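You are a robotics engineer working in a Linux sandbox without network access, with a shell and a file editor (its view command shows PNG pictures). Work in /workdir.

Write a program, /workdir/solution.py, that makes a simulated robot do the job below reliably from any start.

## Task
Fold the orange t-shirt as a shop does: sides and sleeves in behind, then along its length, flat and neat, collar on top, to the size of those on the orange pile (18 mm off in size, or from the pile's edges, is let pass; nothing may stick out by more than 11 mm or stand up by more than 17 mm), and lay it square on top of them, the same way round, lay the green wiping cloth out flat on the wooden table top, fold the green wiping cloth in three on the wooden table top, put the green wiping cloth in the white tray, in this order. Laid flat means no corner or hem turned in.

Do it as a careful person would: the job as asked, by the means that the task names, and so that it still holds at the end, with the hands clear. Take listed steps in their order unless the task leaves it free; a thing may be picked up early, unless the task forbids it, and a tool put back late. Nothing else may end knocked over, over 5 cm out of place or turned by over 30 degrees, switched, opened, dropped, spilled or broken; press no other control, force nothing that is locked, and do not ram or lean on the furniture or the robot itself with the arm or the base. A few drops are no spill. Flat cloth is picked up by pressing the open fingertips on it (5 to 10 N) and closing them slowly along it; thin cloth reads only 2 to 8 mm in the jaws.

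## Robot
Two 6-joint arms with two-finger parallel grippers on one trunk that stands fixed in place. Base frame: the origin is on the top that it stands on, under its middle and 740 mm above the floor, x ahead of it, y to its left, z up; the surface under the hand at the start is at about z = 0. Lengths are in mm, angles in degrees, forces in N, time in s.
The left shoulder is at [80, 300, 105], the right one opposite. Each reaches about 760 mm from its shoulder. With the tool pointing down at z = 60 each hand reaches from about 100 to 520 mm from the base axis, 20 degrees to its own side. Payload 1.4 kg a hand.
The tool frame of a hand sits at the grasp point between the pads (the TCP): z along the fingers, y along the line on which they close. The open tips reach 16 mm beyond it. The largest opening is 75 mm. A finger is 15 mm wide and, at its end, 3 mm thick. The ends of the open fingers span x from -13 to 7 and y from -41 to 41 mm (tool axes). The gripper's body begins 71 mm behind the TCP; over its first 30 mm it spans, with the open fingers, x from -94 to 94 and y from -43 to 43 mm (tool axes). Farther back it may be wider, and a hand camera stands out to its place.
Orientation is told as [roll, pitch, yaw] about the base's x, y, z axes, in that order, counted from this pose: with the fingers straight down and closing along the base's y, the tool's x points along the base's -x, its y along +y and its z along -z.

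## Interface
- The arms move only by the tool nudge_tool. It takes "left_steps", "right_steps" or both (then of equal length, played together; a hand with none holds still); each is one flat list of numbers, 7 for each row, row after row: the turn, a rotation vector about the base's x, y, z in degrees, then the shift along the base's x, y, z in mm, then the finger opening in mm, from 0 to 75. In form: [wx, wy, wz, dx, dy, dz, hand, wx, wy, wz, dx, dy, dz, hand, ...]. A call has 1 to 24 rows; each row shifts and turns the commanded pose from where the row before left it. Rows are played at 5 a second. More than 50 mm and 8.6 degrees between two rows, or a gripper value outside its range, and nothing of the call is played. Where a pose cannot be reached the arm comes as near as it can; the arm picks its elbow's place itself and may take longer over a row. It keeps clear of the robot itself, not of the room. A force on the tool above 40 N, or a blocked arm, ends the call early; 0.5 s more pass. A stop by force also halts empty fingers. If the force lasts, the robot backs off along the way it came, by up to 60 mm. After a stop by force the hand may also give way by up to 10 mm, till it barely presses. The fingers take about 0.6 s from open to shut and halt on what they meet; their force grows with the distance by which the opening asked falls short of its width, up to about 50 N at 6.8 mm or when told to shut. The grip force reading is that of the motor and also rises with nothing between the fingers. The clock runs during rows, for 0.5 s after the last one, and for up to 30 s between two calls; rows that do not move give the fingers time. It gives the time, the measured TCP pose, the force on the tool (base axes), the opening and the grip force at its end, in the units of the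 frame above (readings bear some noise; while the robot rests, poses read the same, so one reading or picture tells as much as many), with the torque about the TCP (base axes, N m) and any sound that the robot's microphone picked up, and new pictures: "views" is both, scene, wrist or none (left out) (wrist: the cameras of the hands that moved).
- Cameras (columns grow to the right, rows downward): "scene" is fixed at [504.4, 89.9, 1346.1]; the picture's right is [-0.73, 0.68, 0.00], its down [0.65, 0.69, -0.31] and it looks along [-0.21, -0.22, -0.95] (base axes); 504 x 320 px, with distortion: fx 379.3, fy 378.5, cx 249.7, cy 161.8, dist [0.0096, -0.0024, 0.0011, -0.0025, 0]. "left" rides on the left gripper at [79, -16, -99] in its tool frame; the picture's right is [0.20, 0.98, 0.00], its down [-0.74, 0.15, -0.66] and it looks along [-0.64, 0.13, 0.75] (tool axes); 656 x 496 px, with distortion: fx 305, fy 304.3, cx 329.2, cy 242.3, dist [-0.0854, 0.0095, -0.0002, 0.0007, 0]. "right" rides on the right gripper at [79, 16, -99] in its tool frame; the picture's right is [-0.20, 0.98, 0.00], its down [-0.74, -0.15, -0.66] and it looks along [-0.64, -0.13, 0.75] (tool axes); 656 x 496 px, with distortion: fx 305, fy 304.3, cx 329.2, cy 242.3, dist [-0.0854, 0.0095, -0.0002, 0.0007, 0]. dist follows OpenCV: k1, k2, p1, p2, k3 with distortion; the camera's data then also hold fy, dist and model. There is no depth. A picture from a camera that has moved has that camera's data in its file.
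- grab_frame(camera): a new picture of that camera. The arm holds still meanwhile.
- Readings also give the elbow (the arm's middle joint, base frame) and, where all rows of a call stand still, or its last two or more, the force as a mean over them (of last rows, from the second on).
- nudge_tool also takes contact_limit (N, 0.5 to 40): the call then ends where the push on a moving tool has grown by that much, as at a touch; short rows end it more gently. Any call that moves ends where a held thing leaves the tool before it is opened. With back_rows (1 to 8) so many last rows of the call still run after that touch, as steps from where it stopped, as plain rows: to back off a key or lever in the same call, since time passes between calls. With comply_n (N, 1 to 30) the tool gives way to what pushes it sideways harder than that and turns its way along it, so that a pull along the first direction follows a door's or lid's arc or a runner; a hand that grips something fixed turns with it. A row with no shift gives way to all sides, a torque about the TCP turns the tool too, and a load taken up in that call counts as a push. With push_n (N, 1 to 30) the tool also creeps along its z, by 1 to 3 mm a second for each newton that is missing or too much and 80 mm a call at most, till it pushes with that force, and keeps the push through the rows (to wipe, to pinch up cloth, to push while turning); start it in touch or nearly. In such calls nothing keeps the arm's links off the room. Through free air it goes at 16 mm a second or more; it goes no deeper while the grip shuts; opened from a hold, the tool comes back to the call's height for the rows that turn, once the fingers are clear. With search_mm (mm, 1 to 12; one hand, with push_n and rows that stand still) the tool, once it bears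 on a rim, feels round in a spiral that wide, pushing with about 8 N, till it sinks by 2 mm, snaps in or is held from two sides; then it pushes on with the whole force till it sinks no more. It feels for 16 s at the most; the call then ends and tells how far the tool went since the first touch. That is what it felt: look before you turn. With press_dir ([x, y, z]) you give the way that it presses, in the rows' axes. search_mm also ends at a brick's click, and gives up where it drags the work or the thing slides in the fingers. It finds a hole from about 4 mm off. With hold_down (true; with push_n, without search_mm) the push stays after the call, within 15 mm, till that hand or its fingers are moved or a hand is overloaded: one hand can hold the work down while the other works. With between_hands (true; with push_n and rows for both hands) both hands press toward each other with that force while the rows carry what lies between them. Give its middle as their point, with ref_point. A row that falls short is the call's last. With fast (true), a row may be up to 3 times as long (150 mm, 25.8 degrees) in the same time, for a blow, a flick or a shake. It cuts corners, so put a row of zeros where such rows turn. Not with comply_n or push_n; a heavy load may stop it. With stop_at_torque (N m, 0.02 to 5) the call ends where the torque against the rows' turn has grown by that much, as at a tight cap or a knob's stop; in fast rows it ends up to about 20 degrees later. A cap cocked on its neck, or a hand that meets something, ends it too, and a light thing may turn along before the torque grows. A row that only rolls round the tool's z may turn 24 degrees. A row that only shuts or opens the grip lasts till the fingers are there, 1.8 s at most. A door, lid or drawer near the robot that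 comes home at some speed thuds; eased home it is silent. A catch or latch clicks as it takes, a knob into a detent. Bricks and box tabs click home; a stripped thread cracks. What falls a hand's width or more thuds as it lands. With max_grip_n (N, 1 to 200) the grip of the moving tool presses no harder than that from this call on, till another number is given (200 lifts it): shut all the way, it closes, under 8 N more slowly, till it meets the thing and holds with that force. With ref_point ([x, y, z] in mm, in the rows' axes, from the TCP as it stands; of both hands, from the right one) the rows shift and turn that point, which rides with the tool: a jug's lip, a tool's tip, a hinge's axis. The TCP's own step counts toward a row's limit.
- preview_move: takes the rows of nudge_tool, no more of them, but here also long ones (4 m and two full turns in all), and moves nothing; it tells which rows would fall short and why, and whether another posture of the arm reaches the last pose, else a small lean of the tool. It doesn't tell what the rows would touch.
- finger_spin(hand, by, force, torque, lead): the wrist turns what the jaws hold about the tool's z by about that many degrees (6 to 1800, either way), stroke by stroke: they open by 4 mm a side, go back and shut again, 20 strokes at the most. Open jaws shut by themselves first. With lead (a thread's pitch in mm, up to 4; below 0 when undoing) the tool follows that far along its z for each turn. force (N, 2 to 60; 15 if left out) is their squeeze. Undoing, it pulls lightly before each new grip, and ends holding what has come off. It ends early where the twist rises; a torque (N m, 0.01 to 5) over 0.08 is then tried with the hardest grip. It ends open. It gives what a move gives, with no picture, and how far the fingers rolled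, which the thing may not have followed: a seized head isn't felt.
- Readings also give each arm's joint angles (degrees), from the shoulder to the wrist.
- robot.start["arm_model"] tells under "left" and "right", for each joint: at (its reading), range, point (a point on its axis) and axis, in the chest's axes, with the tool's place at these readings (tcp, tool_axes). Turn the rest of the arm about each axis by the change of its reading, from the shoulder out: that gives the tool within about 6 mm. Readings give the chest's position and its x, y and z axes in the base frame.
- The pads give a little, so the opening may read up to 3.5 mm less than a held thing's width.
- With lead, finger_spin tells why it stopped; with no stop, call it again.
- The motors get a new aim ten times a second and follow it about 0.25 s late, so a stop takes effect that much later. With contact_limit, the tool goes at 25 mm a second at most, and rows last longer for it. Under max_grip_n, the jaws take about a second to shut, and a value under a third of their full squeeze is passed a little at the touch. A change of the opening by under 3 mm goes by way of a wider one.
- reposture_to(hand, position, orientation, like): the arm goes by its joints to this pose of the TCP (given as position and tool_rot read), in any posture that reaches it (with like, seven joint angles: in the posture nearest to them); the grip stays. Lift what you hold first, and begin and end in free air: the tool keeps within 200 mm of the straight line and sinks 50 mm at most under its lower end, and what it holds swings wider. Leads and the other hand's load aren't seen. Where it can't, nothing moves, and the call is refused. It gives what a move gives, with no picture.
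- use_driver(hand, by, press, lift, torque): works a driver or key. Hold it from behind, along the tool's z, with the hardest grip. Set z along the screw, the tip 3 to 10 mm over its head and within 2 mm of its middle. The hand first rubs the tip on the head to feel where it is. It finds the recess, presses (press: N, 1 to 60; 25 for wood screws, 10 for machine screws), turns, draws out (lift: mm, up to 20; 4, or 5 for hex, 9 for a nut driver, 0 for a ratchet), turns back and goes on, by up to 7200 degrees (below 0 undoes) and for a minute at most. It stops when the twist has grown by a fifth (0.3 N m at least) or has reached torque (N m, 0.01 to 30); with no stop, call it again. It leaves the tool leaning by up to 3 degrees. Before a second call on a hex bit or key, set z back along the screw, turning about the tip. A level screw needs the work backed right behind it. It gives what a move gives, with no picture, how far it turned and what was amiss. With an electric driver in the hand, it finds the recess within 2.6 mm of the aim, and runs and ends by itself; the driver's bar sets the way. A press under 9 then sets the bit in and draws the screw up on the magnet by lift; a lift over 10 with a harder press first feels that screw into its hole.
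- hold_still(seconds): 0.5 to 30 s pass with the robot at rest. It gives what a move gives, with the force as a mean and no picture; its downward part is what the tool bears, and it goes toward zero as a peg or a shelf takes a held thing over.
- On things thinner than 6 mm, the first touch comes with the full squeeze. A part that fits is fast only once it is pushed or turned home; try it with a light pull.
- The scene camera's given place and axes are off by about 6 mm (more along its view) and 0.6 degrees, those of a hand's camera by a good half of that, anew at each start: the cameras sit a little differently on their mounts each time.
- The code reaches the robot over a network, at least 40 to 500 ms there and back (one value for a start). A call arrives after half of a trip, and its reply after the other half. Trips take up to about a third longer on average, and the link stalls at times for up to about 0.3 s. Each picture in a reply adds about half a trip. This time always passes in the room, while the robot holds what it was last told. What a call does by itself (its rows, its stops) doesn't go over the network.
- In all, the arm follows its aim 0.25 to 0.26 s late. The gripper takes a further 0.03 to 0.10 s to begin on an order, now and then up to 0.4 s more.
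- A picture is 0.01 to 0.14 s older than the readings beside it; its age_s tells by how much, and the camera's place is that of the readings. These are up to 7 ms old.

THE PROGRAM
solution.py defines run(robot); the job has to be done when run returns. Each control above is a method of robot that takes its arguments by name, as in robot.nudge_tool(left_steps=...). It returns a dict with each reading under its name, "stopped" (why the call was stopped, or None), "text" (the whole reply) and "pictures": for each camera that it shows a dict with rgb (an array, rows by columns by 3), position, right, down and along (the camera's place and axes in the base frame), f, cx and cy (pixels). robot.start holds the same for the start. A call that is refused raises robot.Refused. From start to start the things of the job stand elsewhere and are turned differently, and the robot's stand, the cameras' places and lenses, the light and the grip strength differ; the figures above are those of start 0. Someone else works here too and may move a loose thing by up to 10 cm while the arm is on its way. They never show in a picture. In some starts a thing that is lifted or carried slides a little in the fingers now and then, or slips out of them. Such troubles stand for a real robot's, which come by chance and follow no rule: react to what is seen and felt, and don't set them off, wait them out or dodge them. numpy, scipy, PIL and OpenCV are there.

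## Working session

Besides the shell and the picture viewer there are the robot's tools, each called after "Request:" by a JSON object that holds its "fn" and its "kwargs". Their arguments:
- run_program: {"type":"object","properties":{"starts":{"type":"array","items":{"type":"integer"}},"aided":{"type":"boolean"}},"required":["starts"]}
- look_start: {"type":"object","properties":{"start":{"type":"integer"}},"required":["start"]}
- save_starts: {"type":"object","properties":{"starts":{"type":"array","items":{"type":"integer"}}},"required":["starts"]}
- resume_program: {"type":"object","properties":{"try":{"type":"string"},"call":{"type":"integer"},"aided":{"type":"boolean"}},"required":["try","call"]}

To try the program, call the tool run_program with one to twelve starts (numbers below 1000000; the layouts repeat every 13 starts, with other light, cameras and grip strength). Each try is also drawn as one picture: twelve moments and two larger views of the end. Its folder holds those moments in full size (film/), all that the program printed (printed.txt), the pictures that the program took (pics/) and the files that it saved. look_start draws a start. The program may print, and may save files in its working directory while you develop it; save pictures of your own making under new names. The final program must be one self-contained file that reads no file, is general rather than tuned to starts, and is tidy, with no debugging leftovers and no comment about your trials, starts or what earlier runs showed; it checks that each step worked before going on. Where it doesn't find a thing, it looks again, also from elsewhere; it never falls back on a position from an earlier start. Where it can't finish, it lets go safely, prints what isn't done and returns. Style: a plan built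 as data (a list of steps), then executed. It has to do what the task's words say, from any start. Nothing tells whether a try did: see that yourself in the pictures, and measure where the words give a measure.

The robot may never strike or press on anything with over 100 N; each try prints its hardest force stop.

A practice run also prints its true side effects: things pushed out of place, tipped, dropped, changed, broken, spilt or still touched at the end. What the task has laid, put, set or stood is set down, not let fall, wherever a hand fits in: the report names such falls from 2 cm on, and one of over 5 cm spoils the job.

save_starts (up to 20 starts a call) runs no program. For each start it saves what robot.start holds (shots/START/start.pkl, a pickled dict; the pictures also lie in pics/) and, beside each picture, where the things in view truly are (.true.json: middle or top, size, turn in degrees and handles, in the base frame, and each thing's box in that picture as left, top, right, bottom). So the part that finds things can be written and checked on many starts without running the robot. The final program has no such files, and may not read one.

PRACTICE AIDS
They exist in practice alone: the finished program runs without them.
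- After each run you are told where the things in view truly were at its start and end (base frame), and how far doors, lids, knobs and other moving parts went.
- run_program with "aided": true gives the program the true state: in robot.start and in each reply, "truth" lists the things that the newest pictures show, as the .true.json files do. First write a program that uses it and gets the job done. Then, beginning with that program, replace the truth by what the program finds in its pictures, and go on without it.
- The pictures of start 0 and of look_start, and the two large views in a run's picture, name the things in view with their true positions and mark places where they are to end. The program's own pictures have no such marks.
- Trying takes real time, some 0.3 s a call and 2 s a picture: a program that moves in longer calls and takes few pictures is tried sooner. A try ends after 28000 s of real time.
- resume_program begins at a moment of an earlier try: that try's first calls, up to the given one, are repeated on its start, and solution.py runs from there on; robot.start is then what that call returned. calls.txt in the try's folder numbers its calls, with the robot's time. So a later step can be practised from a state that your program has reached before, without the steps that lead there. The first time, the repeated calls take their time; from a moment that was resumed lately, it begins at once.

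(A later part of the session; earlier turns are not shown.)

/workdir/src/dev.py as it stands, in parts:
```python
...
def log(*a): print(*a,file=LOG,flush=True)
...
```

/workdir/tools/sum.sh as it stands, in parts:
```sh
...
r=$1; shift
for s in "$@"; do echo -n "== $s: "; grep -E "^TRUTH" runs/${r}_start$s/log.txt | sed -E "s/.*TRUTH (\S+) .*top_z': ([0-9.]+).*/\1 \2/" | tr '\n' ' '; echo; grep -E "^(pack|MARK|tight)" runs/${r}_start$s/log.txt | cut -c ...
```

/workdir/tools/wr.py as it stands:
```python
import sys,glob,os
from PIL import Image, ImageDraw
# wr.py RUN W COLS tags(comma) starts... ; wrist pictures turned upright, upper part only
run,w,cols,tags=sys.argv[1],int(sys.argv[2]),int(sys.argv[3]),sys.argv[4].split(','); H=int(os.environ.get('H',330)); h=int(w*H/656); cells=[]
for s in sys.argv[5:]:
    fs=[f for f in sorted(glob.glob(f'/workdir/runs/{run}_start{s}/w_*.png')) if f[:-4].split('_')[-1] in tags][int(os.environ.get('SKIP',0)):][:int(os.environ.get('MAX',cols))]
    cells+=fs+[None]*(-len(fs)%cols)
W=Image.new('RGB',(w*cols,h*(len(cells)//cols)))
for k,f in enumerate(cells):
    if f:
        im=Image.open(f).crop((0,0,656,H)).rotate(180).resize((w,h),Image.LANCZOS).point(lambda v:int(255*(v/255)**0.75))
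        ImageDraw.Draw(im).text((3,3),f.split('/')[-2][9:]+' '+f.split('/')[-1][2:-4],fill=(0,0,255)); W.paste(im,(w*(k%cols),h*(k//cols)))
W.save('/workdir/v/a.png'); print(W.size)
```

View /workdir/v/a.png

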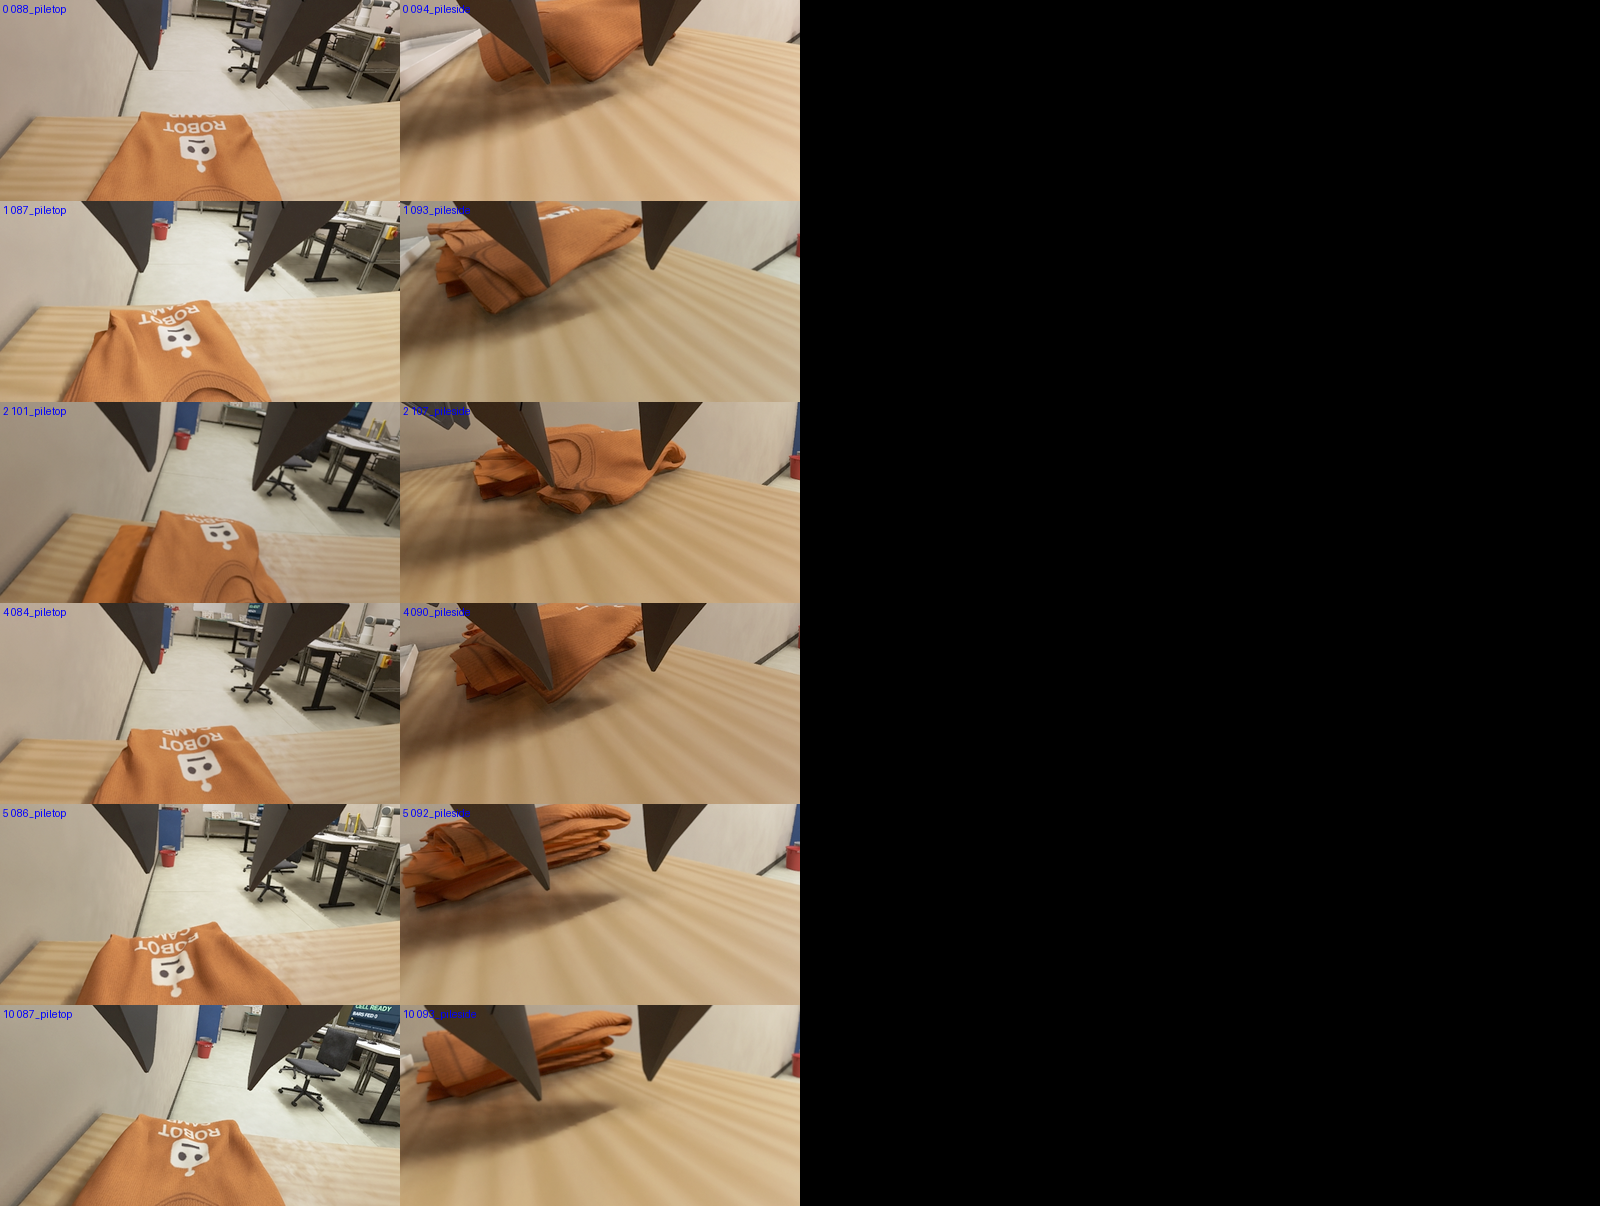

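```bash
cd /workdir; for s in 3 6; do echo == $s; grep -E '^edge|held|MISS|SETB|STEP|^lay|^pair|^tail|^thirds|TRUTH' runs/020_start$s/log.txt | sed -E 's/ err\[[^]]*\] rot\[[^]]*\] F\[[^]]*\]//g; s/ +/ /g' | cut -c1-210 | head -70; done
```

```text
== 3
TRUTH 2 2.0 {'centre': [391.0, -249.0, 2.0], 'top_z': 7.0, 'own_corners': [[651.0, -67.0, 2.0], [651.0, -431.0, 3.0], [264.0, -524.0, 3.0], [264.0, 26.0, 3.0]], 'lies_open': 1.0, 'neck': [167.0, -249.0, 2.0]}
TRUTH 10 21.5 {'centre': [98.0, -620.0, 20.0], 'top_z': 54.0, 'own_corners': [[127.0, -715.0, 5.0], [67.0, -678.0, 1.0], [-25.0, -602.0, 4.0], [180.0, -660.0, 1.0]], 'lies_open': 0.23}
thirds 3 -489 -323 24 200 103 0.843 [29.2 0.3 41.1 29.8]
STEP lay the green cloth out flat call 10 t 21.5
edge right [ 199. -579.7] [ 199.8 -579.8] head -64 tool [0.0, 0.0, -1.0] normal 26 fit 0.86
 18 held t=30.3 |r [ 176.7 -593.6 7.6] w3.3 
TRUTH 23 38.8 {'centre': [286.0, -440.0, 13.0], 'top_z': 36.0, 'own_corners': [[312.0, -347.0, 12.0], [267.0, -254.0, 2.0], [312.0, -372.0, 5.0], [243.0, -561.0, 1.0]], 'lies_open': 0.38}
tail [ 296. -260.] 332
edge right [ 297.3 -275.9] [ 287.2 -272.7] head 6 tool [0.0, 0.0, -1.0] normal 96 fit 1.0
 32 held t=54.3 |r [ 265. -282.4 6.5] w2.1 
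TRUTH 37 62.5 {'centre': [302.0, -377.0, 7.0], 'top_z': 33.0, 'own_corners': [[184.0, -419.0, 1.0], [278.0, -584.0, 18.0], [176.0, -232.0, 1.0], [429.0, -185.0, 1.0]], 'lies_open': 0.63}
tail [ 434. -188.] 434
SETBACK the green cloth's tail is out of reach
TRUTH 42 68.9 {'centre': [302.0, -377.0, 6.0], 'top_z': 33.0, 'own_corners': [[184.0, -421.0, 1.0], [277.0, -593.0, 10.0], [176.0, -233.0, 1.0], [428.0, -186.0, 1.0]], 'lies_open': 0.64}
thirds 3 -285 -207 56 410 182 0.77 [-9.3 81.4 68.8 82.4]
STEP lay the green cloth out flat call 42 t 68.9
pair [([438.0, -192.0], 0.53), ([201.0, -236.0], 1.0)] 2.22 neat False leads False True
edge left [ 427.8 -204.7] [ 428.9 -200.1] head -46 tool [0.25, -0.57, -0.78] normal 44 fit 0.7
edge right [ 214.5 -244.4] [ 212.4 -240.3] head -93 tool [0.0, 0.0, -1.0] normal 177 fit 0.98
 53 held t=79.1 |l [ 409.1 -197.3 12.5] w0.2 |r [ 195.9 -238.2 8.5] w0.1 
MISS ['left', 'right']
edge left [ 428.9 -200.1] [ 428.1 -199.5] head -46 tool [0.25, -0.57, -0.78] normal 44 fit 0.73
edge right [ 212.4 -240.3] [ 216.4 -241.7] head -93 tool [0.0, 0.0, -1.0] normal 177 fit 0.98
 65 held t=89.7 |l [ 407.3 -193.6 12.9] w0.0 |r [ 211.5 -236.5 9. ] w0.0 
MISS ['left', 'right']
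edge left [ 428.1 -199.5] [ 428.1 -199.6] head -46 tool [0.3, -0.52, -0.8] normal 44 fit 0.73
edge right [ 216.4 -241.7] [ 216.2 -241.1] head -93 tool [0.0, 0.0, -1.0] normal 177 fit 0.96
 77 held t=100.8 |l [ 399. -199.8 13.7] w0.1 |r [ 223.3 -232.3 10.1] w0.6 
MISS ['left']
SETBACK the fingers shut on nothing
TRUTH 81 106.0 {'centre': [302.0, -370.0, 6.0], 'top_z': 29.0, 'own_corners': [[181.0, -405.0, 1.0], [258.0, -578.0, 10.0], [202.0, -221.0, 1.0], [431.0, -187.0, 1.0]], 'lies_open': 0.62}
thirds 3 -286 -191 51 399 187 0.732 [-15.5 77.8 82.5 71.9]
STEP lay the green cloth out flat call 81 t 106.0
pair [([440.0, -192.0], 0.95), ([230.0, -219.0], 1.0)] 2.08 neat False leads False True
edge left [ 430.2 -204.9] [ 434.2 -201.8] head -46 tool [0.44, -0.45, -0.78] normal 44 fit 0.75
edge right [ 242. -229.6] [ 238.3 -230. ] head -91 tool [0.0, 0.0, -1.0] normal 179 fit 0.99
 92 held t=116.3 |l [ 409.7 -199.9 14.4] w0.1 |r [ 221.2 -226.6 9.6] w1.6 
MISS ['left']
edge left [ 434.2 -201.8] [ 433.2 -201.3] head -46 tool [0.44, -0.45, -0.78] normal 44 fit 0.78
101 held t=125.8 |l [ 408.3 -199. 15. ] w0.0 
MISS ['left']
edge left [ 433.2 -201.3] [ 433.4 -201.5] head -46 tool [0.44, -0.45, -0.78] normal 44 fit 0.77
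110 held t=135.7 |l [ 404.2 -207.5 19.5] w1.7 
lay 1 flips True slant -97 {'left': (-46, 148), 'right': (-91, 13)}
TRUTH 117 149.8 {'centre': [503.0, -210.0, 3.0], 'top_z': 29.0, 'own_corners': [[298.0, -108.0, 1.0], [343.0, -345.0, 1.0], [683.0, -302.0, 27.0], [627.0, -86.0, 12.0]], 'lies_open': 0.93}
TRUTH 120 154.8 {'centre': [505.0, -211.0, 1.0], 'top_z': 19.0, 'own_corners': [[299.0, -107.0, 1.0], [342.0, -345.0, 1.0], [710.0, -311.0, -3.0], [677.0, -72.0, 19.0]], 'lies_open': 1.0}
thirds 3 -107 40 6 381 244 0.995 [10.7 5.1 7.4 12.1]
STEP lay the green cloth out flat call 120 t 154.8
pair [([325.0, -110.0], 0.9), ([356.0, -342.0], 0.0)] 1.84 neat False leads False True
edge left [ 337.4 -120.1] [ 332.9 -119.3] head -87 tool [0.1, -0.2, -0.97] normal 183 fit 1.0
edge right [ 365.8 -329.2] [ 360.6 -324.7] head -80 tool [0.0, 0.0, -1.0] normal -170 fit 1.0
131 held t=165.2 |l [ 318.7 -116.6 10.5] w0.1 |r [ 353.6 -330.8 9.4] w2.2 stopped in row 1 (left hand): the held thing left the tool; the commanded pose is now the measured one
MISS ['left']
edge left [ 332.9 -119.3] [ 332.2 -125.2] head -87 tool [0.1, -0.2, -0.97] normal 183 fit 1.0
140 held t=174.1 |l [ 318.7 -129.8 14.4] w0.0 
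MISS ['left']
edge left [ 332.2 -125.2] [ 334.3 -142.7] head -87 tool [0.18, -0.2, -0.96] normal 183 fit 0.98
149 held t=184.3 |l [ 325.5 -150. 16.2] w1.9 
lay 1 flips True slant -3 {'left': (-87, 9), 'right': (-80, 2)}
TRUTH 157 200.2 {'centre': [508.0, -251.0, 6.0], 'top_z': 54.0, 'own_corners': [[629.0, -88.0, 54.0], [690.0, -330.0, 20.0], [354.0, -417.0, 2.0], [313.0, -187.0, 1.0]], 'lies_open': 0.94}
TRUTH 162 206.7 {'centre': [511.0, -251.0, 1.0], 'top_z': 9.0, 'own_corners': [[670.0, -82.0, 1.0], [715.0, -325.0, -8.0], [354.0, -417.0, 2.0], [315.0, -186.0, 1.0]], 'lies_open': 1.0}
thirds 3 -110 -23 13 379 245 0.983 [ 7.8 15.2 19.9 6.5]
STEP lay the green cloth out flat call 162 t 206.7
pair [([678.0, -89.0], 0.72), ([719.0, -318.0], 0.12)] 1.58 neat False leads True False
pair [([333.0, -172.0], 0.0), ([378.0, -403.0], 0.55)] 1.39 neat False leads False True
edge left [ 345.2 -182.1] [ 335.6 -211.9] head -82 tool [0.29, -0.32, -0.9] normal 188 fit 1.0
edge right [ 386.3 -389.4] [ 388.7 -389.8] head -75 tool [0.0, 0.0, -1.0] normal -165 fit 1.0
173 held t=218.3 |l [ 327.4 -213.1 13.4] w1.8 |r [ 375.5 -397.8 7.6] w1.9 
lay 1 flips True slant 3 {'left': (-82, 4), 'right': (-75, -3)}
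TRUTH 179 231.4 {'centre': [506.0, -211.0, 6.0], 'top_z': 54.0, 'own_corners': [[296.0, -115.0, 1.0], [345.0, -367.0, 1.0], [674.0, -300.0, 30.0], [641.0, -81.0, 42.0]], 'lies_open': 0.92}
== 6
TRUTH 2 2.1 {'centre': [441.0, -249.0, 2.0], 'top_z': 7.0, 'own_corners': [[701.0, -67.0, 2.0], [701.0, -431.0, 3.0], [314.0, -524.0, 3.0], [314.0, 26.0, 3.0]], 'lies_open': 1.0, 'neck': [217.0, -249.0, 2.0]}
TRUTH 10 16.9 {'centre': [216.0, -639.0, 17.0], 'top_z': 48.0, 'own_corners': [[221.0, -756.0, 8.0], [186.0, -708.0, 1.0], [104.0, -635.0, 1.0], [313.0, -668.0, 2.0]], 'lies_open': 0.3}
thirds 3 -381 -257 -31 198 144 0.914 [29.1 38.6 7.5 4.6]
STEP lay the green cloth out flat call 10 t 16.9
edge right [ 322.4 -600.8] [ 324.6 -599.7] head -79 tool [0.0, 0.0, -1.0] normal 11 fit 0.85
 18 held t=26.3 |r [ 302.6 -607.4 6.6] w2.5 
TRUTH 23 35.0 {'centre': [297.0, -432.0, 10.0], 'top_z': 33.0, 'own_corners': [[339.0, -340.0, 1.0], [294.0, -234.0, 1.0], [356.0, -386.0, 1.0], [250.0, -604.0, 8.0]], 'lies_open': 0.47}
tail [ 302. -232.] 360
edge right [ 301.4 -247. ] [ 298.1 -244.5] head -3 tool [0.0, 0.0, -1.0] normal 87 fit 1.0
 32 held t=55.7 |r [ 278.8 -274.2 6.9] w2.1 
TRUTH 37 64.1 {'centre': [309.0, -381.0, 8.0], 'top_z': 32.0, 'own_corners': [[282.0, -450.0, 1.0], [282.0, -593.0, 16.0], [250.0, -223.0, 1.0], [406.0, -184.0, 1.0]], 'lies_open': 0.5}
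tail [ 412. -186.] 426
edge left [ 409.2 -200.7] [ 402. -194.4] head -48 tool [0.4, -0.43, -0.81] normal 42 fit 0.94
 45 held t=73.8 |l [ 387.3 -178.5 5.5] w0.1 
MISS ['left']
edge left [ 402. -194.4] [ 402.2 -194.5] head -48 tool [0.31, -0.45, -0.84] normal 42 fit 0.96
 54 held t=83.9 |l [ 380.8 -185.2 6.9] w0.0 
MISS ['left']
edge left [ 402.2 -194.5] [ 402.1 -194.6] head -48 tool [0.31, -0.45, -0.84] normal 42 fit 0.97
 63 held t=94.3 |l [ 380.1 -189.6 7.6] w0.1 
MISS ['left']
SETBACK the fingers shut on nothing
TRUTH 69 103.3 {'centre': [309.0, -383.0, 7.0], 'top_z': 31.0, 'own_corners': [[282.0, -452.0, 1.0], [286.0, -594.0, 9.0], [250.0, -225.0, 1.0], [405.0, -186.0, 1.0]], 'lies_open': 0.51}
thirds 3 -205 85 -63 347 250 0.543 [140.7 68.6 2.2 140.7]
STEP lay the green cloth out flat call 69 t 103.3
pair [([261.0, -222.0], 0.94), ([296.0, -590.0], 0.44)] 1.27 neat False leads False True
edge left [ 271.5 -232.7] [ 268. -234.8] head -91 tool [0.07, -0.46, -0.89] normal 179 fit 0.98
edge right [ 295.3 -574.8] [ 303.7 -572.7] head -42 tool [0.0, 0.0, -1.0] normal -132 fit 1.0
 80 held t=114.0 |l [ 266.9 -219.4 8.8] w0.1 |r [ 299.2 -582.6 10. ] w2.7 
MISS ['left']
edge left [ 268. -234.8] [ 268.6 -233.7] head -91 tool [0.23, -0.41, -0.88] normal 179 fit 0.86
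 89 held t=124.2 |l [ 266.3 -222.4 10.1] w0.0 
MISS ['left']
edge left [ 268.6 -233.7] [ 268.4 -234.8] head -91 tool [0.23, -0.41, -0.88] normal 179 fit 0.87
 98 held t=134.6 |l [ 272.8 -222.3 9.8] w0.2 
MISS ['left']
SETBACK the fingers shut on nothing
TRUTH 104 143.5 {'centre': [311.0, -384.0, 7.0], 'top_z': 30.0, 'own_corners': [[282.0, -452.0, 1.0], [302.0, -598.0, 14.0], [248.0, -228.0, 1.0], [405.0, -187.0, 1.0]], 'lies_open': 0.51}
thirds 3 -216 71 -57 334 252 0.565 [138.1 65.1 -1. 139.9]
STEP lay the green cloth out flat call 104 t 143.5
pair [([260.0, -224.0], 0.76), ([310.0, -586.0], 0.69)] 1.24 neat False leads False True
edge left [ 271. -234.6] [ 267.7 -234.9] head -91 tool [0.23, -0.41, -0.88] normal 179 fit 0.87
edge right [ 308.4 -570.8] [ 319.3 -568.2] head -40 tool [0.0, 0.0, -1.0] normal -130 fit 1.0
115 held t=154.6 |l [ 268.8 -224.1 15.5] w0.0 |r [ 313. -575.9 7.9] w2.5 
MISS ['left']
edge left [ 267.7 -234.9] [ 267.4 -235.1] head -91 tool [0.23, -0.41, -0.88] normal 179 fit 0.86
124 held t=164.7 |l [ 269.3 -228.6 18.8] w0.0 
MISS ['left']
edge left [ 267.4 -235.1] [ 266. -238.4] head -91 tool [0.23, -0.41, -0.88] normal 179 fit 0.88
133 held t=174.4 |l [ 267. -226.2 7.9] w0.0 
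MISS ['left']
SETBACK the fingers shut on nothing
TRUTH 140 189.2 {'centre': [314.0, -385.0, 6.0], 'top_z': 29.0, 'own_corners': [[283.0, -452.0, 1.0], [308.0, -598.0, 10.0], [247.0, -230.0, 1.0], [403.0, -187.0, 1.0]], 'lies_open': 0.52}
thirds 3 -214 71 -60 344 276 0.502 [152.7 63.4 32.9 148.6]
STEP lay the green cloth out flat call 140 t 189.2
pair [([258.0, -226.0], 0.98), ([320.0, -584.0], 0.66)] 1.36 neat False leads False True
edge left [ 269.4 -236.2] [ 266. -237.5] head -84 tool [0.13, -0.44, -0.89] normal 186 fit 0.88
edge right [ 316.8 -569.3] [ 305.3 -573.9] head -121 tool [0.0, 0.0, -1.0] normal -31 fit 0.97
151 held t=200.8 |l [ 262.3 -219.2 6.4] w0.1 |r [ 299.2 -572.1 6. ] w2.5 
MISS ['left']
edge left [ 266. -237.5] [ 265.9 -237.7] head -84 tool [0.2, -0.43, -0.88] normal 186 fit 0.88
160 held t=211.4 |l [ 268.1 -218.1 7.6] w0.3 
MISS ['left']
edge left [ 265.9 -237.7] [ 265.4 -238.7] head -84 tool [0.2, -0.43, -0.88] normal 186 fit 0.91
169 held t=221.7 |l [ 269.5 -221.2 9.4] w0.2 
MISS ['left']
SETBACK the fingers shut on nothing
TRUTH 175 230.3 {'centre': [313.0, -385.0, 6.0], 'top_z': 28.0, 'own_corners': [[283.0, -452.0, 1.0], [296.0, -594.0, 15.0], [247.0, -230.0, 1.0], [403.0, -187.0, 1.0]], 'lies_open': 0.52}
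thirds 3 -234 51 -48 305 305 0.513 [137.7 77.1 1.5 133.2]
STEP lay the green cloth out flat call 175 t 230.3
```

```bash
cd /workdir; MAX=24 python3 tools/wr.py 020 320 6 press,shut 6
```

```text
(1920, 640)
```

View /workdir/v/a.png

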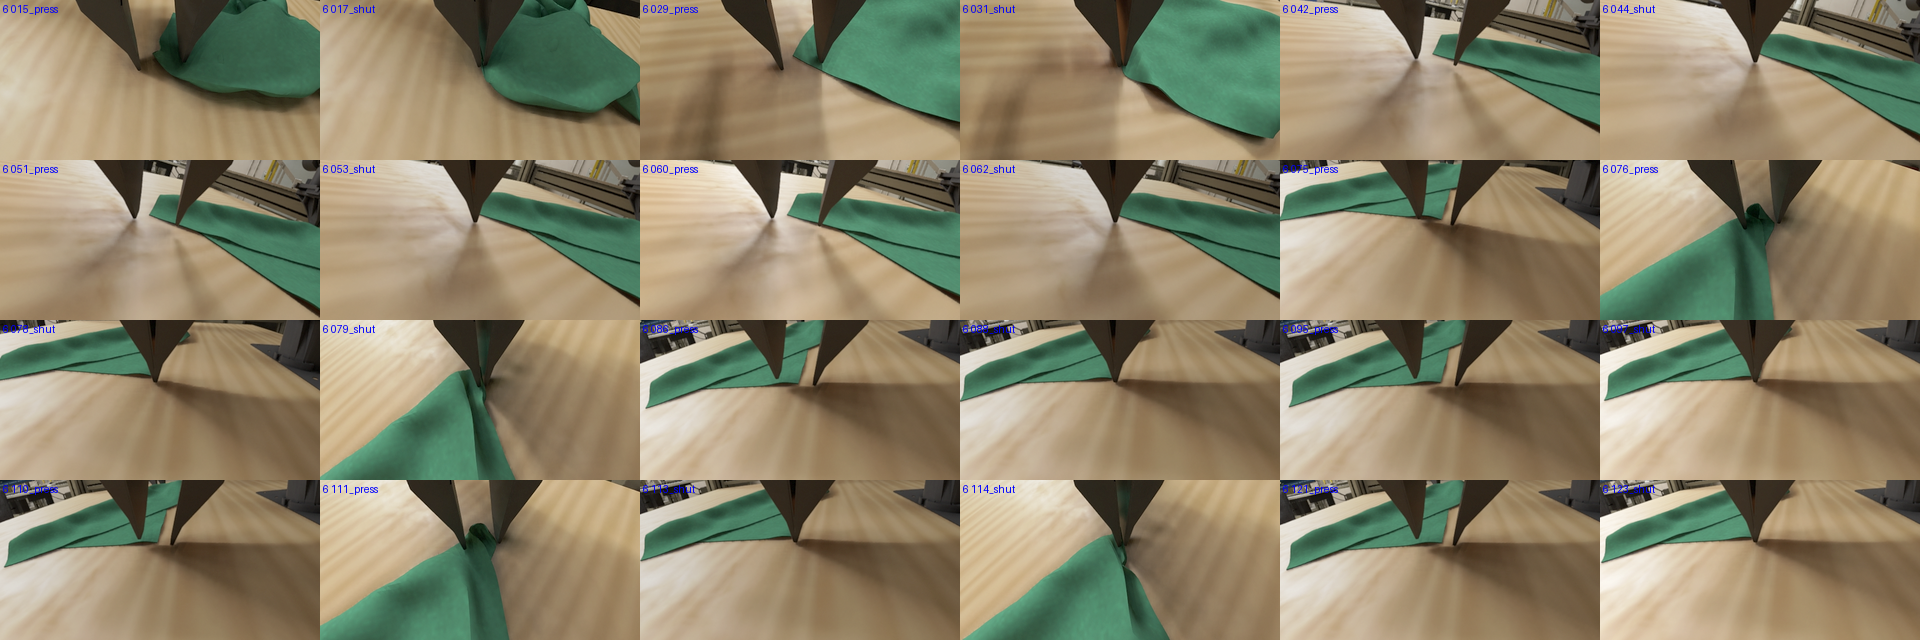

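```bash
cd /workdir; grep -n -A3 -E '^G = dict|^G\.update' old/src_019/*.py old/src_018/*.py | cut -c1-260 | head -20; cat > /tmp/ps.py <<'E'
import re,sys,glob,collections,numpy as np
for run in sys.argv[1:]:
    st=collections.defaultdict(list)
    for f in sorted(glob.glob(f'/workdir/runs/{run}_start*/log.txt')):
        green=False; e={}; n={'left':0,'right':0}
        for l in open(f):
            if l.startswith('STEP'): green='green' in l
            if not green: continue
            m=re.match(r'edge (\w+) .* tool \[(.*?)\]',l)
            if m: e[m[1]]=np.degrees(np.arccos(min(1,-float(m[2].split(',')[2]))))
            if ' held ' in l:
                for s,w in re.findall(r'\|(\w) .*? w([\d.]+)',l):
                    s='left' if s=='l' else 'right'
                    if s in e: st[(s,'steep' if e[s]<15 else 'lean' if e[s]<30 else 'far',min(n[s],2))].append(float(w)>.6); n[s]=0 if float(w)>.6 else n[s]+1
            if l.startswith('SETB'): n={'left':0,'right':0}
    print(run,{k:f'{sum(v)}/{len(v)}' for k,v in sorted(st.items())})
E
python3 /tmp/ps.py 017 018 019 020; grep -h ^thirds runs/020_start*/log.txt | awk '$7>240 && $7<262 && $6>360' | cut -c1-100
```

```text
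old/src_019/g_green.py:11:G = dict(inset=18.0, bite=14.0, outside=24.0, force=7.0, lead=2.5, thickness=1.5, scoop=6.0, drop=20.0, opening=40.0, slide=0.0,
old/src_019/g_green.py-12-         spin=0.5, roll=45.0, fold_drop=18.0)
old/src_019/g_green.py-13-
old/src_019/g_green.py-14-
--
old/src_018/g_green.py:9:G = dict(inset=18.0, bite=24.0, outside=24.0, force=7.0, thickness=4.0, drop=20.0, back=0.0, tilt=0.0, opening=40.0, slide=0.0,
old/src_018/g_green.py-10-         spin=0.5, roll=45.0, fold_drop=18.0)
old/src_018/g_green.py-11-
old/src_018/g_green.py-12-
017 {}
018 {}
019 {('left', 'far', 0): '4/6', ('left', 'far', 1): '2/3', ('left', 'far', 2): '0/1', ('left', 'lean', 0): '13/21', ('left', 'lean', 1): '2/7', ('left', 'lean', 2): '2/5', ('left', 'steep', 0): '13/15', ('left', 'steep', 1): '0/2', ('left', 'steep', 2): '2/2', ('right', 'far', 0): '7/9', ('right', 'lean', 0): '5/7', ('right', 'steep', 0): '90/102', ('right', 'steep', 1): '12/16', ('right', 'steep', 2): '4/4'}
020 {('left', 'far', 0): '11/38', ('left', 'far', 1): '5/25', ('left', 'far', 2): '4/19', ('left', 'lean', 0): '13/41', ('left', 'lean', 1): '5/26', ('left', 'lean', 2): '3/22', ('left', 'steep', 0): '3/6', ('left', 'steep', 1): '1/3', ('left', 'steep', 2): '0/1', ('right', 'far', 0): '3/3', ('right', 'lean', 0): '5/8', ('right', 'lean', 1): '1/2', ('right', 'lean', 2): '0/1', ('right', 'steep', 0): '102/126', ('right', 'steep', 1): '12/23', ('right', 'steep', 2): '6/11'}
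thirds 3 -137 36 10 386 252 0.995 [ 8.7  3.   3.  11.9]
thirds 3 -183 -4 6 386 252 0.996 [ 5.   6.3  3.  12.1]
thirds 3 -107 40 6 381 244 0.995 [10.7  5.1  7.4 12.1]
thirds 3 -110 -23 13 379 245 0.983 [ 7.8 15.2 19.9  6.5]
thirds 3 -164 5 12 378 245 0.999 [6.  8.4 7.9 9.1]
thirds 1 -164 5 12 378 245 0.999 [6.  8.4 7.9 9.1]
thirds 3 -164 5 12 378 245 0.999 [6.  8.4 7.9 9.1]
thirds 3 -138 -28 15 379 247 0.987 [11.9  8.4 19.2  3.5]
thirds 3 -131 37 8 379 248 0.998 [11.8  5.4  6.4  9. ]
thirds 3 -83 218 81 372 246 0.711 [ 63.1  98.5 114.3  11.3]
```

```bash
cd /workdir; cat src/d_see.py | sed -n 1,279p; cat src/b_cam.py
```

```text
# ------------------------------------------------------------------ seeing

TABLE = Grid((-80, 820), (-820, 480), 2.0)
CLOTH_Z = 3.0
FINGER = [(x, y, z) for z, xs, ys in ((16, (4, -10), (0, 3)), (-55, (16, -42), (0, 26)), (-72, (16, -42), (0, 26)))
          for x in xs for y in ys]
GRIPPER_BODY = [(x, y, z) for x in (-40, 15) for y in (-52, 52) for z in (-72, -100)]


class Picture(Camera):
    """A camera's picture with its colours sorted: a score above zero means cloth of that colour."""

    def __init__(self, picture):
        super().__init__(picture)
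        smooth = cv2.GaussianBlur(self.rgb.astype(np.float32), (0, 0), 0.6)
        logs = np.log(smooth + 6)
        self.bright = smooth.max(axis=2)
        self.red, self.yellow = logs[..., 0] - logs[..., 1], logs[..., 1] - logs[..., 2]
        warm = self.red[(self.bright > 70) & (self.yellow > 0.2) & (self.red > 0.05)]
        split = 0.38
        for _ in range(4):
            low, high = warm[warm < split], warm[warm >= split]
            if min(len(low), len(high)) > 500:
                split = float(np.clip((np.median(low) + np.median(high)) / 2, 0.32, 0.44))
        lit = np.percentile(self.bright[self.yellow > 0.2], 70) if len(warm) else 150
        split = split + 0.28 * np.maximum(1 - self.bright / lit, 0)
        self.wood = (self.red > -0.2) & (self.red < split) & (self.yellow > 0.1) & (self.bright > 35)
        tone = np.median((self.red + self.yellow)[self.wood & (self.yellow > 0.22)]) if self.wood.any() else 0.5
        white = np.minimum(np.minimum(0.6 * tone - self.red - self.yellow, self.red + 0.2), self.bright / 80 - 1)
        orange = np.minimum(self.red - split, self.yellow - 0.25)
        enclosed = cv2.morphologyEx(cv2.morphologyEx((orange > 0).astype(np.uint8), cv2.MORPH_OPEN, disc(1)), cv2.MORPH_CLOSE, disc(12))
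        printed = ndimage.binary_fill_holes(enclosed) & (cv2.dilate((white > -0.2 * tone).astype(np.uint8), disc(3)) > 0)
        self.score = {"orange": np.where(printed, np.maximum(orange, 0.1), orange), "green": -0.2 - self.red, "white": white}
        self.hidden = np.zeros(self.wood.shape, np.uint8)

    def hide_gripper(self, pose):
        """Marks what the fingers and the gripper's body cover in a hand camera's picture."""
        parts = [[(x, sign * (pose.opening / 2 + y), z) for x, y, z in FINGER] for sign in (1, -1)] + [GRIPPER_BODY]
        for part in parts:
            pixels = self.project(pose.tcp + np.array(part) @ pose.tool.T)
            cv2.fillConvexPoly(self.hidden, cv2.convexHull(pixels[pixels[:, 0] > -5000].astype(np.int32)), 1)
        self.hidden = cv2.dilate(self.hidden, disc(14))

    def hide_arm(self, skeleton):
        radii = 55 * self.focal[0] / np.linalg.norm(skeleton - self.position, axis=1)
        for pixel, radius in zip(self.project(skeleton), radii):
            cv2.circle(self.hidden, (int(pixel[0]), int(pixel[1])), int(radius), 1, -1)

    def mapped(self, mask, level):
        """A mask of the picture on the table map, without what the robot hides."""
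        return TABLE.draw(self, (mask & (self.hidden == 0)).astype(np.uint8), level, cv2.INTER_NEAREST) > 0

    def patches(self, colour, level, least_area, within=True):
        """The areas of that colour on the table map, largest first."""
        mask = ((TABLE.draw(self, self.score[colour], level) > 0) & within).astype(np.uint8)
        labels, _ = ndimage.label(cv2.morphologyEx(mask, cv2.MORPH_OPEN, disc(1)))
        areas = np.bincount(labels.ravel())[1:] * TABLE.cell ** 2
        return [Patch(labels == k + 1, colour, level) for k in np.argsort(-areas) if areas[k] >= least_area]

    def edge_pixels(self, colour):
        """Pixels where cloth of that colour borders on bare wood."""
        cloth = cv2.morphologyEx((self.score[colour] > 0).astype(np.uint8), cv2.MORPH_OPEN, disc(2))
        wood = cv2.morphologyEx((self.wood & (cloth == 0)).astype(np.uint8), cv2.MORPH_OPEN, disc(2))
        dark = cv2.dilate(((self.bright < 40) & (self.red < 0.45) & (cloth == 0)).astype(np.uint8), disc(5))
        rim = (cloth > cv2.erode(cloth, disc(1))) & (cv2.dilate(wood, disc(3)) > 0) & (dark == 0) & (self.hidden == 0)
        rows, cols = np.nonzero(rim)
        return np.column_stack([cols, rows]).astype(float)


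def disc(radius):
    return cv2.getStructuringElement(cv2.MORPH_ELLIPSE, (2 * radius + 1, 2 * radius + 1))


class Patch:
    """A connected area on the table map."""

    pose = doubt = np.zeros(0)

    def __init__(self, mask, colour, level, grid=TABLE):
        self.mask, self.colour, self.level, self.grid = ndimage.binary_fill_holes(mask), colour, level, grid
        rows, cols = np.nonzero(self.mask)
        self.points = grid.to_base(np.column_stack([cols, rows]))
        self.area = len(rows) * grid.cell ** 2
        self.centre = self.points.mean(axis=0)
        inside = self.mask.astype(np.uint8)
        contour = max(cv2.findContours(inside, cv2.RETR_EXTERNAL, cv2.CHAIN_APPROX_NONE)[0], key=len)
        self.outline = grid.to_base(contour[:, 0])
        inner, outer = (cv2.distanceTransform(m, cv2.DIST_L2, cv2.DIST_MASK_PRECISE) for m in (inside, 1 - inside))
        self.field = cv2.GaussianBlur(np.where(self.mask, 0.5 - inner, outer - 0.5).astype(float), (0, 0), 1.0) * grid.cell

    def hull(self):
        """The patch with its notches filled."""
        cells = cv2.convexHull(np.round(self.grid.to_cells(self.outline)).astype(np.int32))
        return Patch(cv2.fillConvexPoly(np.zeros(self.mask.shape, np.uint8), cells, 1) > 0, self.colour, self.level, self.grid)

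    def outermost(self, heading):
        reach = self.outline @ along(heading)
        return self.outline[reach > reach.max() - 2].mean(axis=0)

    def distance(self, xy, eye=None, pose=None):
        """How far points lie outside the patch; below zero inside."""
        cells = self.grid.to_cells(np.reshape(xy, (-1, 2)))
        return ndimage.map_coordinates(self.field, [cells[:, 1], cells[:, 0]], order=1, mode="nearest")


class Frame:
    """A place and a heading on the table: u runs along the heading, v to its left."""

    def __init__(self, origin, heading):
        self.origin, self.heading = np.array(origin, float), wrap(heading)
        self.axes = np.array([along(heading), along(heading + 90)])

    def local(self, xy):
        return (np.asarray(xy) - self.origin) @ self.axes.T

    def place(self, u, v):
        return self.origin + np.array([u, v]) @ self.axes


def fit_line(points):
    """Offset and slope of v over u through the points, heeding outliers little."""
    u, v = np.asarray(points, float).T
    weights = np.ones(len(u))
    for _ in range(6):
        slope, offset = np.polyfit(u, v, 1, w=weights)
        weights = 1 / np.sqrt(1 + ((v - offset - slope * u) / 3) ** 2)
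    return offset, slope


def box_frame(patch, heading):
    """The middle and axis of a roughly oblong patch, within 45 degrees of `heading`, its length and its width."""
    centre, _, angle = cv2.minAreaRect(patch.outline.astype(np.float32))
    frame = Frame(centre, heading + wrap(angle - heading, 90))
    for _ in range(2):
        local = frame.local(patch.outline)
        low, high = local[:, 0].min(), local[:, 0].max()
        inset = min(35, (high - low) / 4)
        sides = local[(local[:, 0] > low + inset) & (local[:, 0] < high - inset)]
        middle = (sides[:, 1].min() + sides[:, 1].max()) / 2
        left, right = fit_line(sides[sides[:, 1] > middle]), fit_line(sides[sides[:, 1] < middle])
        frame = Frame(frame.place((low + high) / 2, (left[0] + right[0]) / 2),
                      frame.heading + math.degrees((left[1] + right[1]) / 2))
    return frame, np.ptp(frame.local(patch.outline)[:, 0]), left[0] - right[0]


class Block:
    """An upright prism on the table whose outline is known and whose pose (x, y, heading) is sought."""

    doubt = np.array([25.0, 25.0, 8.0])

    def __init__(self, colour, half_outline, foot, level):
        half = np.array(half_outline, float)
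        self.colour, self.foot, self.level = colour, foot, level
        self.shape, self.pose = np.vstack([half, half[::-1] * [1, -1]]), None
        self.length, self.width = np.ptp(self.shape, axis=0)

    @property
    def frame(self):
        return Frame(self.pose[:2], self.pose[2])

    def distance(self, xy, eye, pose):
        """How far points on the top's level lie outside the prism as it looks from the eye."""
        frame = Frame(pose[:2], pose[2])
        eye_xy = frame.local(eye[:2])
        foot = eye_xy + (self.shape - eye_xy) * (eye[2] - self.level) / (eye[2] - self.foot)
        sides = spatial.ConvexHull(np.vstack([self.shape, foot])).equations
        return (frame.local(xy) @ sides[:, :2].T + sides[:, 2]).max(axis=1)

    def search(self, inside, outside, headings):
        """Takes the pose that best agrees with two masks of the table map; gives the share of it that was seen."""
        evidence = (inside.astype(np.float32) - outside)[::2, ::2]
        reach = int(np.linalg.norm(self.shape, axis=1).max() / (2 * TABLE.cell)) + 10
        best = -math.inf
        for heading in headings:
            cells = reach - (self.shape @ Frame((0, 0), heading).axes)[:, ::-1] / (2 * TABLE.cell)
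            body = cv2.fillPoly(np.zeros((2 * reach + 1,) * 2, np.uint8), [np.round(cells).astype(np.int32)], 1)
            ring = cv2.dilate(body, disc(4)) - body
            votes = cv2.filter2D(evidence, -1, body - 0.5 * ring.astype(np.float32), borderType=cv2.BORDER_CONSTANT)
            row, col = np.unravel_index(np.argmax(votes), votes.shape)
            if votes[row, col] / body.sum() > best:
                best, self.pose = votes[row, col] / body.sum(), np.array([*TABLE.to_base([2 * col, 2 * row]), heading])
        return best


class Sighting:
    """The edges of one colour in a picture, as rays from a camera whose pose is only roughly known.

    A hand camera's error is a shift, which takes the hand's readings to the map, and a turn in the tool's axes about its tip.
    """

    def __init__(self, picture, colour, hand=None, shift=(0, 0), spread=0.0, sag=0.0, skew=(0, 0, 0)):
        pixels = picture.edge_pixels(colour)
        self.rays = picture.rays(pixels) if len(pixels) else np.zeros((0, 3))
        self.position, self.spread, self.fit = picture.position, spread, 0.0
        self.pivot, self.axes = (picture.position, np.eye(3)) if hand is None else (hand.tip, hand.tool)
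        self.error = np.array([*shift, -sag, *skew], float)
        self.doubt = np.full(6, 1e-3) if hand is None else np.array([spread, spread, 3.0, 1.7, 1.7, 3.0])

    @property
    def shift(self):
        return self.error[:2]

    def cast(self, level, error=None, chosen=slice(None)):
        """Where the rays meet a level, and the eye that they come from."""
        error = self.error if error is None else error
        spin = Rotation.from_rotvec(self.axes @ error[3:], degrees=True).as_matrix()
        eye, rays = self.pivot + error[:3] + spin @ (self.position - self.pivot), self.rays[chosen] @ spin.T
        return (eye + rays * ((level - eye[2]) / np.minimum(rays[:, 2:], -0.05)))[:, :2], eye


def align(thing, sightings):
    """Fits sightings to a patch or a block; a block's pose is fitted with them. Sets each one's share that fits."""
    parts = []
    for sighting in sightings:
        points, eye = sighting.cast(thing.level)
        if len(points) >= 30:
            by_hand = sighting.spread > 0
            far = np.linalg.norm(points - sighting.pivot[:2], axis=1) * by_hand
            gate = 25 + 1.5 * sighting.spread + 0.1 * far
            chosen = np.nonzero((far < 260) & (np.abs(thing.distance(points, eye, thing.pose)) < gate))[0]
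            if len(chosen) >= 30:
                chosen = chosen[::max(1, len(chosen) // 300)]
                parts.append((sighting, chosen, 1.5 + far[chosen] / 100 + 1.5 * (not by_hand)))
    if not parts:
        return

    def gaps(values, k):
        sighting, chosen, noise = parts[k]
        return thing.distance(*sighting.cast(thing.level, values[6 * k:6 * k + 6], chosen), values[6 * len(parts):]) / noise

    def misfit(values, reach):
        every = [gaps(values, k) for k in range(len(parts))]
        softened = [math.sqrt(40 / len(e)) * np.sign(e) * reach * np.sqrt(np.log1p((e / reach) ** 2)) for e in every]
        return np.concatenate(softened + [(values - prior) / doubt])

    values = prior = np.concatenate([part[0].error for part in parts] + [thing.pose])
    doubt = np.concatenate([part[0].doubt for part in parts] + [thing.doubt])
    for reach in (8.0, 3.0, 1.5):
        values = optimize.least_squares(misfit, values, x_scale=doubt, max_nfev=20, args=(reach,)).x
    for k, (sighting, _, _) in enumerate(parts):
        sighting.error, sighting.fit = values[6 * k:6 * k + 6], float(np.mean(np.abs(gaps(values, k)) < 2))
    thing.pose = values[6 * len(parts):]


def shirt_frame(patch):
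    """The mirror axis of a spread shirt, from the top of its shoulders toward its hem, and its misfit."""
    outline = patch.outline[::3]

    def misfit(v):
        frame = Frame(patch.centre + v[1] * along(v[0] + 90), v[0])
        return patch.distance(frame.origin + (frame.local(outline) * [1, -1]) @ frame.axes)

    start = min(np.arange(0, 180, 3.0), key=lambda heading: np.abs(misfit([heading, 0])).mean())
    fit = optimize.least_squares(misfit, [start, 0.0], loss="soft_l1", f_scale=3).x
    frame = Frame(patch.centre + fit[1] * along(fit[0] + 90), fit[0])
    local = frame.local(patch.outline)
    if local[np.argmax(np.abs(local[:, 1])), 0] > 0:
        frame = Frame(frame.origin, frame.heading + 180)
    top = frame.local(patch.outline)[:, 0].min()
    return Frame(frame.place(top, 0), frame.heading), float(np.abs(misfit(fit)).mean())


def cuff_of(patch, frame, sign):
    """The outer tip and the lower corner of the sleeve on the side `sign` of the frame; None if it is not spread out."""
    local = frame.local(patch.outline) * [1, sign]
    body = np.median([side_of(patch, frame, u, sign) for u in np.linspace(0.6, 0.9, 7) * local[:, 0].max()])
    if local[:, 1].max() < max(body + 55, 225):
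        return None
    sleeve = local[local[:, 1] > body + 20]
    tip, corner = sleeve[np.argmax(sleeve[:, 1])], sleeve[np.argmax(sleeve @ [1, 0.4])]
    return frame.place(*(tip * [1, sign])), frame.place(*(corner * [1, sign]))


def side_of(patch, frame, u, sign):
    """How far the patch reaches from the frame's axis at u, on the side `sign`."""
    local = frame.local(patch.outline)
    return (local[np.abs(local[:, 0] - u) < 8, 1] * sign).max(initial=-100)


# ----------------------------------------------------------------- cameras

class Camera:
    """One picture with the place and lens of the camera that took it."""

    def __init__(self, picture):
        self.rgb = np.ascontiguousarray(np.asarray(picture["rgb"], np.uint8))
        self.position = np.array(picture["position"], float)
        axes = np.column_stack([picture["right"], picture["down"], picture["along"]])
        self.axes = Rotation.from_matrix(axes).as_matrix()
        self.focal = np.array([picture["f"], picture.get("fy", picture["f"])], float)
        self.centre = np.array([picture["cx"], picture["cy"]], float)
        self.dist = np.array(picture.get("dist", np.zeros(5)), float)

    def project(self, points):
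        """Pixels of base-frame points; far outside the picture for points out of view."""
        local = (np.asarray(points, float) - self.position) @ self.axes
        depth = local[..., 2]
        x, y = (local[..., k] / np.maximum(depth, 1.0) for k in (0, 1))
        r2 = x * x + y * y
        k1, k2, p1, p2, k3 = self.dist
        gain = 1 + r2 * (k1 + r2 * (k2 + r2 * k3))
        bent = np.stack([x * gain + 2 * p1 * x * y + p2 * (r2 + 2 * x * x),
                         y * gain + p1 * (r2 + 2 * y * y) + 2 * p2 * x * y], -1)
        return np.where(((depth > 1) & (r2 < 4))[..., None], bent * self.focal + self.centre, -1e4)

    def rays(self, pixels):
        lens = np.array([[self.focal[0], 0, self.centre[0]], [0, self.focal[1], self.centre[1]], [0, 0, 1]])
        flat = cv2.undistortPoints(np.asarray(pixels, float).reshape(-1, 1, 2), lens, self.dist).reshape(-1, 2)
        return np.column_stack([flat, np.ones(len(flat))]) @ self.axes.T

    def on_level(self, pixels, z=0.0):
        rays = self.rays(pixels)
        return (self.position + rays * ((z - self.position[2]) / rays[:, 2:]))[:, :2]


class Grid:
    """A map of a level: the picture's top is far from the robot, its left is the robot's left."""

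    def __init__(self, x_range, y_range, cell):
        self.top, self.left, self.cell = x_range[1], y_range[1], cell
        self.shape = (int((x_range[1] - x_range[0]) / cell), int((y_range[1] - y_range[0]) / cell))

    def to_base(self, cols_rows):
        cols_rows = np.asarray(cols_rows, float)
        return np.stack([self.top - cols_rows[..., 1] * self.cell, self.left - cols_rows[..., 0] * self.cell], -1)

    def to_cells(self, xy):
        xy = np.asarray(xy, float)
        return np.stack([self.left - xy[..., 1], self.top - xy[..., 0]], -1) / self.cell

    def points(self):
        return self.to_base(np.stack(np.meshgrid(np.arange(self.shape[1]), np.arange(self.shape[0])), -1))

    def draw(self, camera, image, z=0.0, interpolation=cv2.INTER_LINEAR):
        """What `image` (aligned with the camera's picture) shows on the level z."""
        xy = self.points()
        pixels = camera.project(np.dstack([xy, np.full(self.shape, float(z))])).astype(np.float32)
        return cv2.remap(image, pixels[..., 0], pixels[..., 1], interpolation)
```

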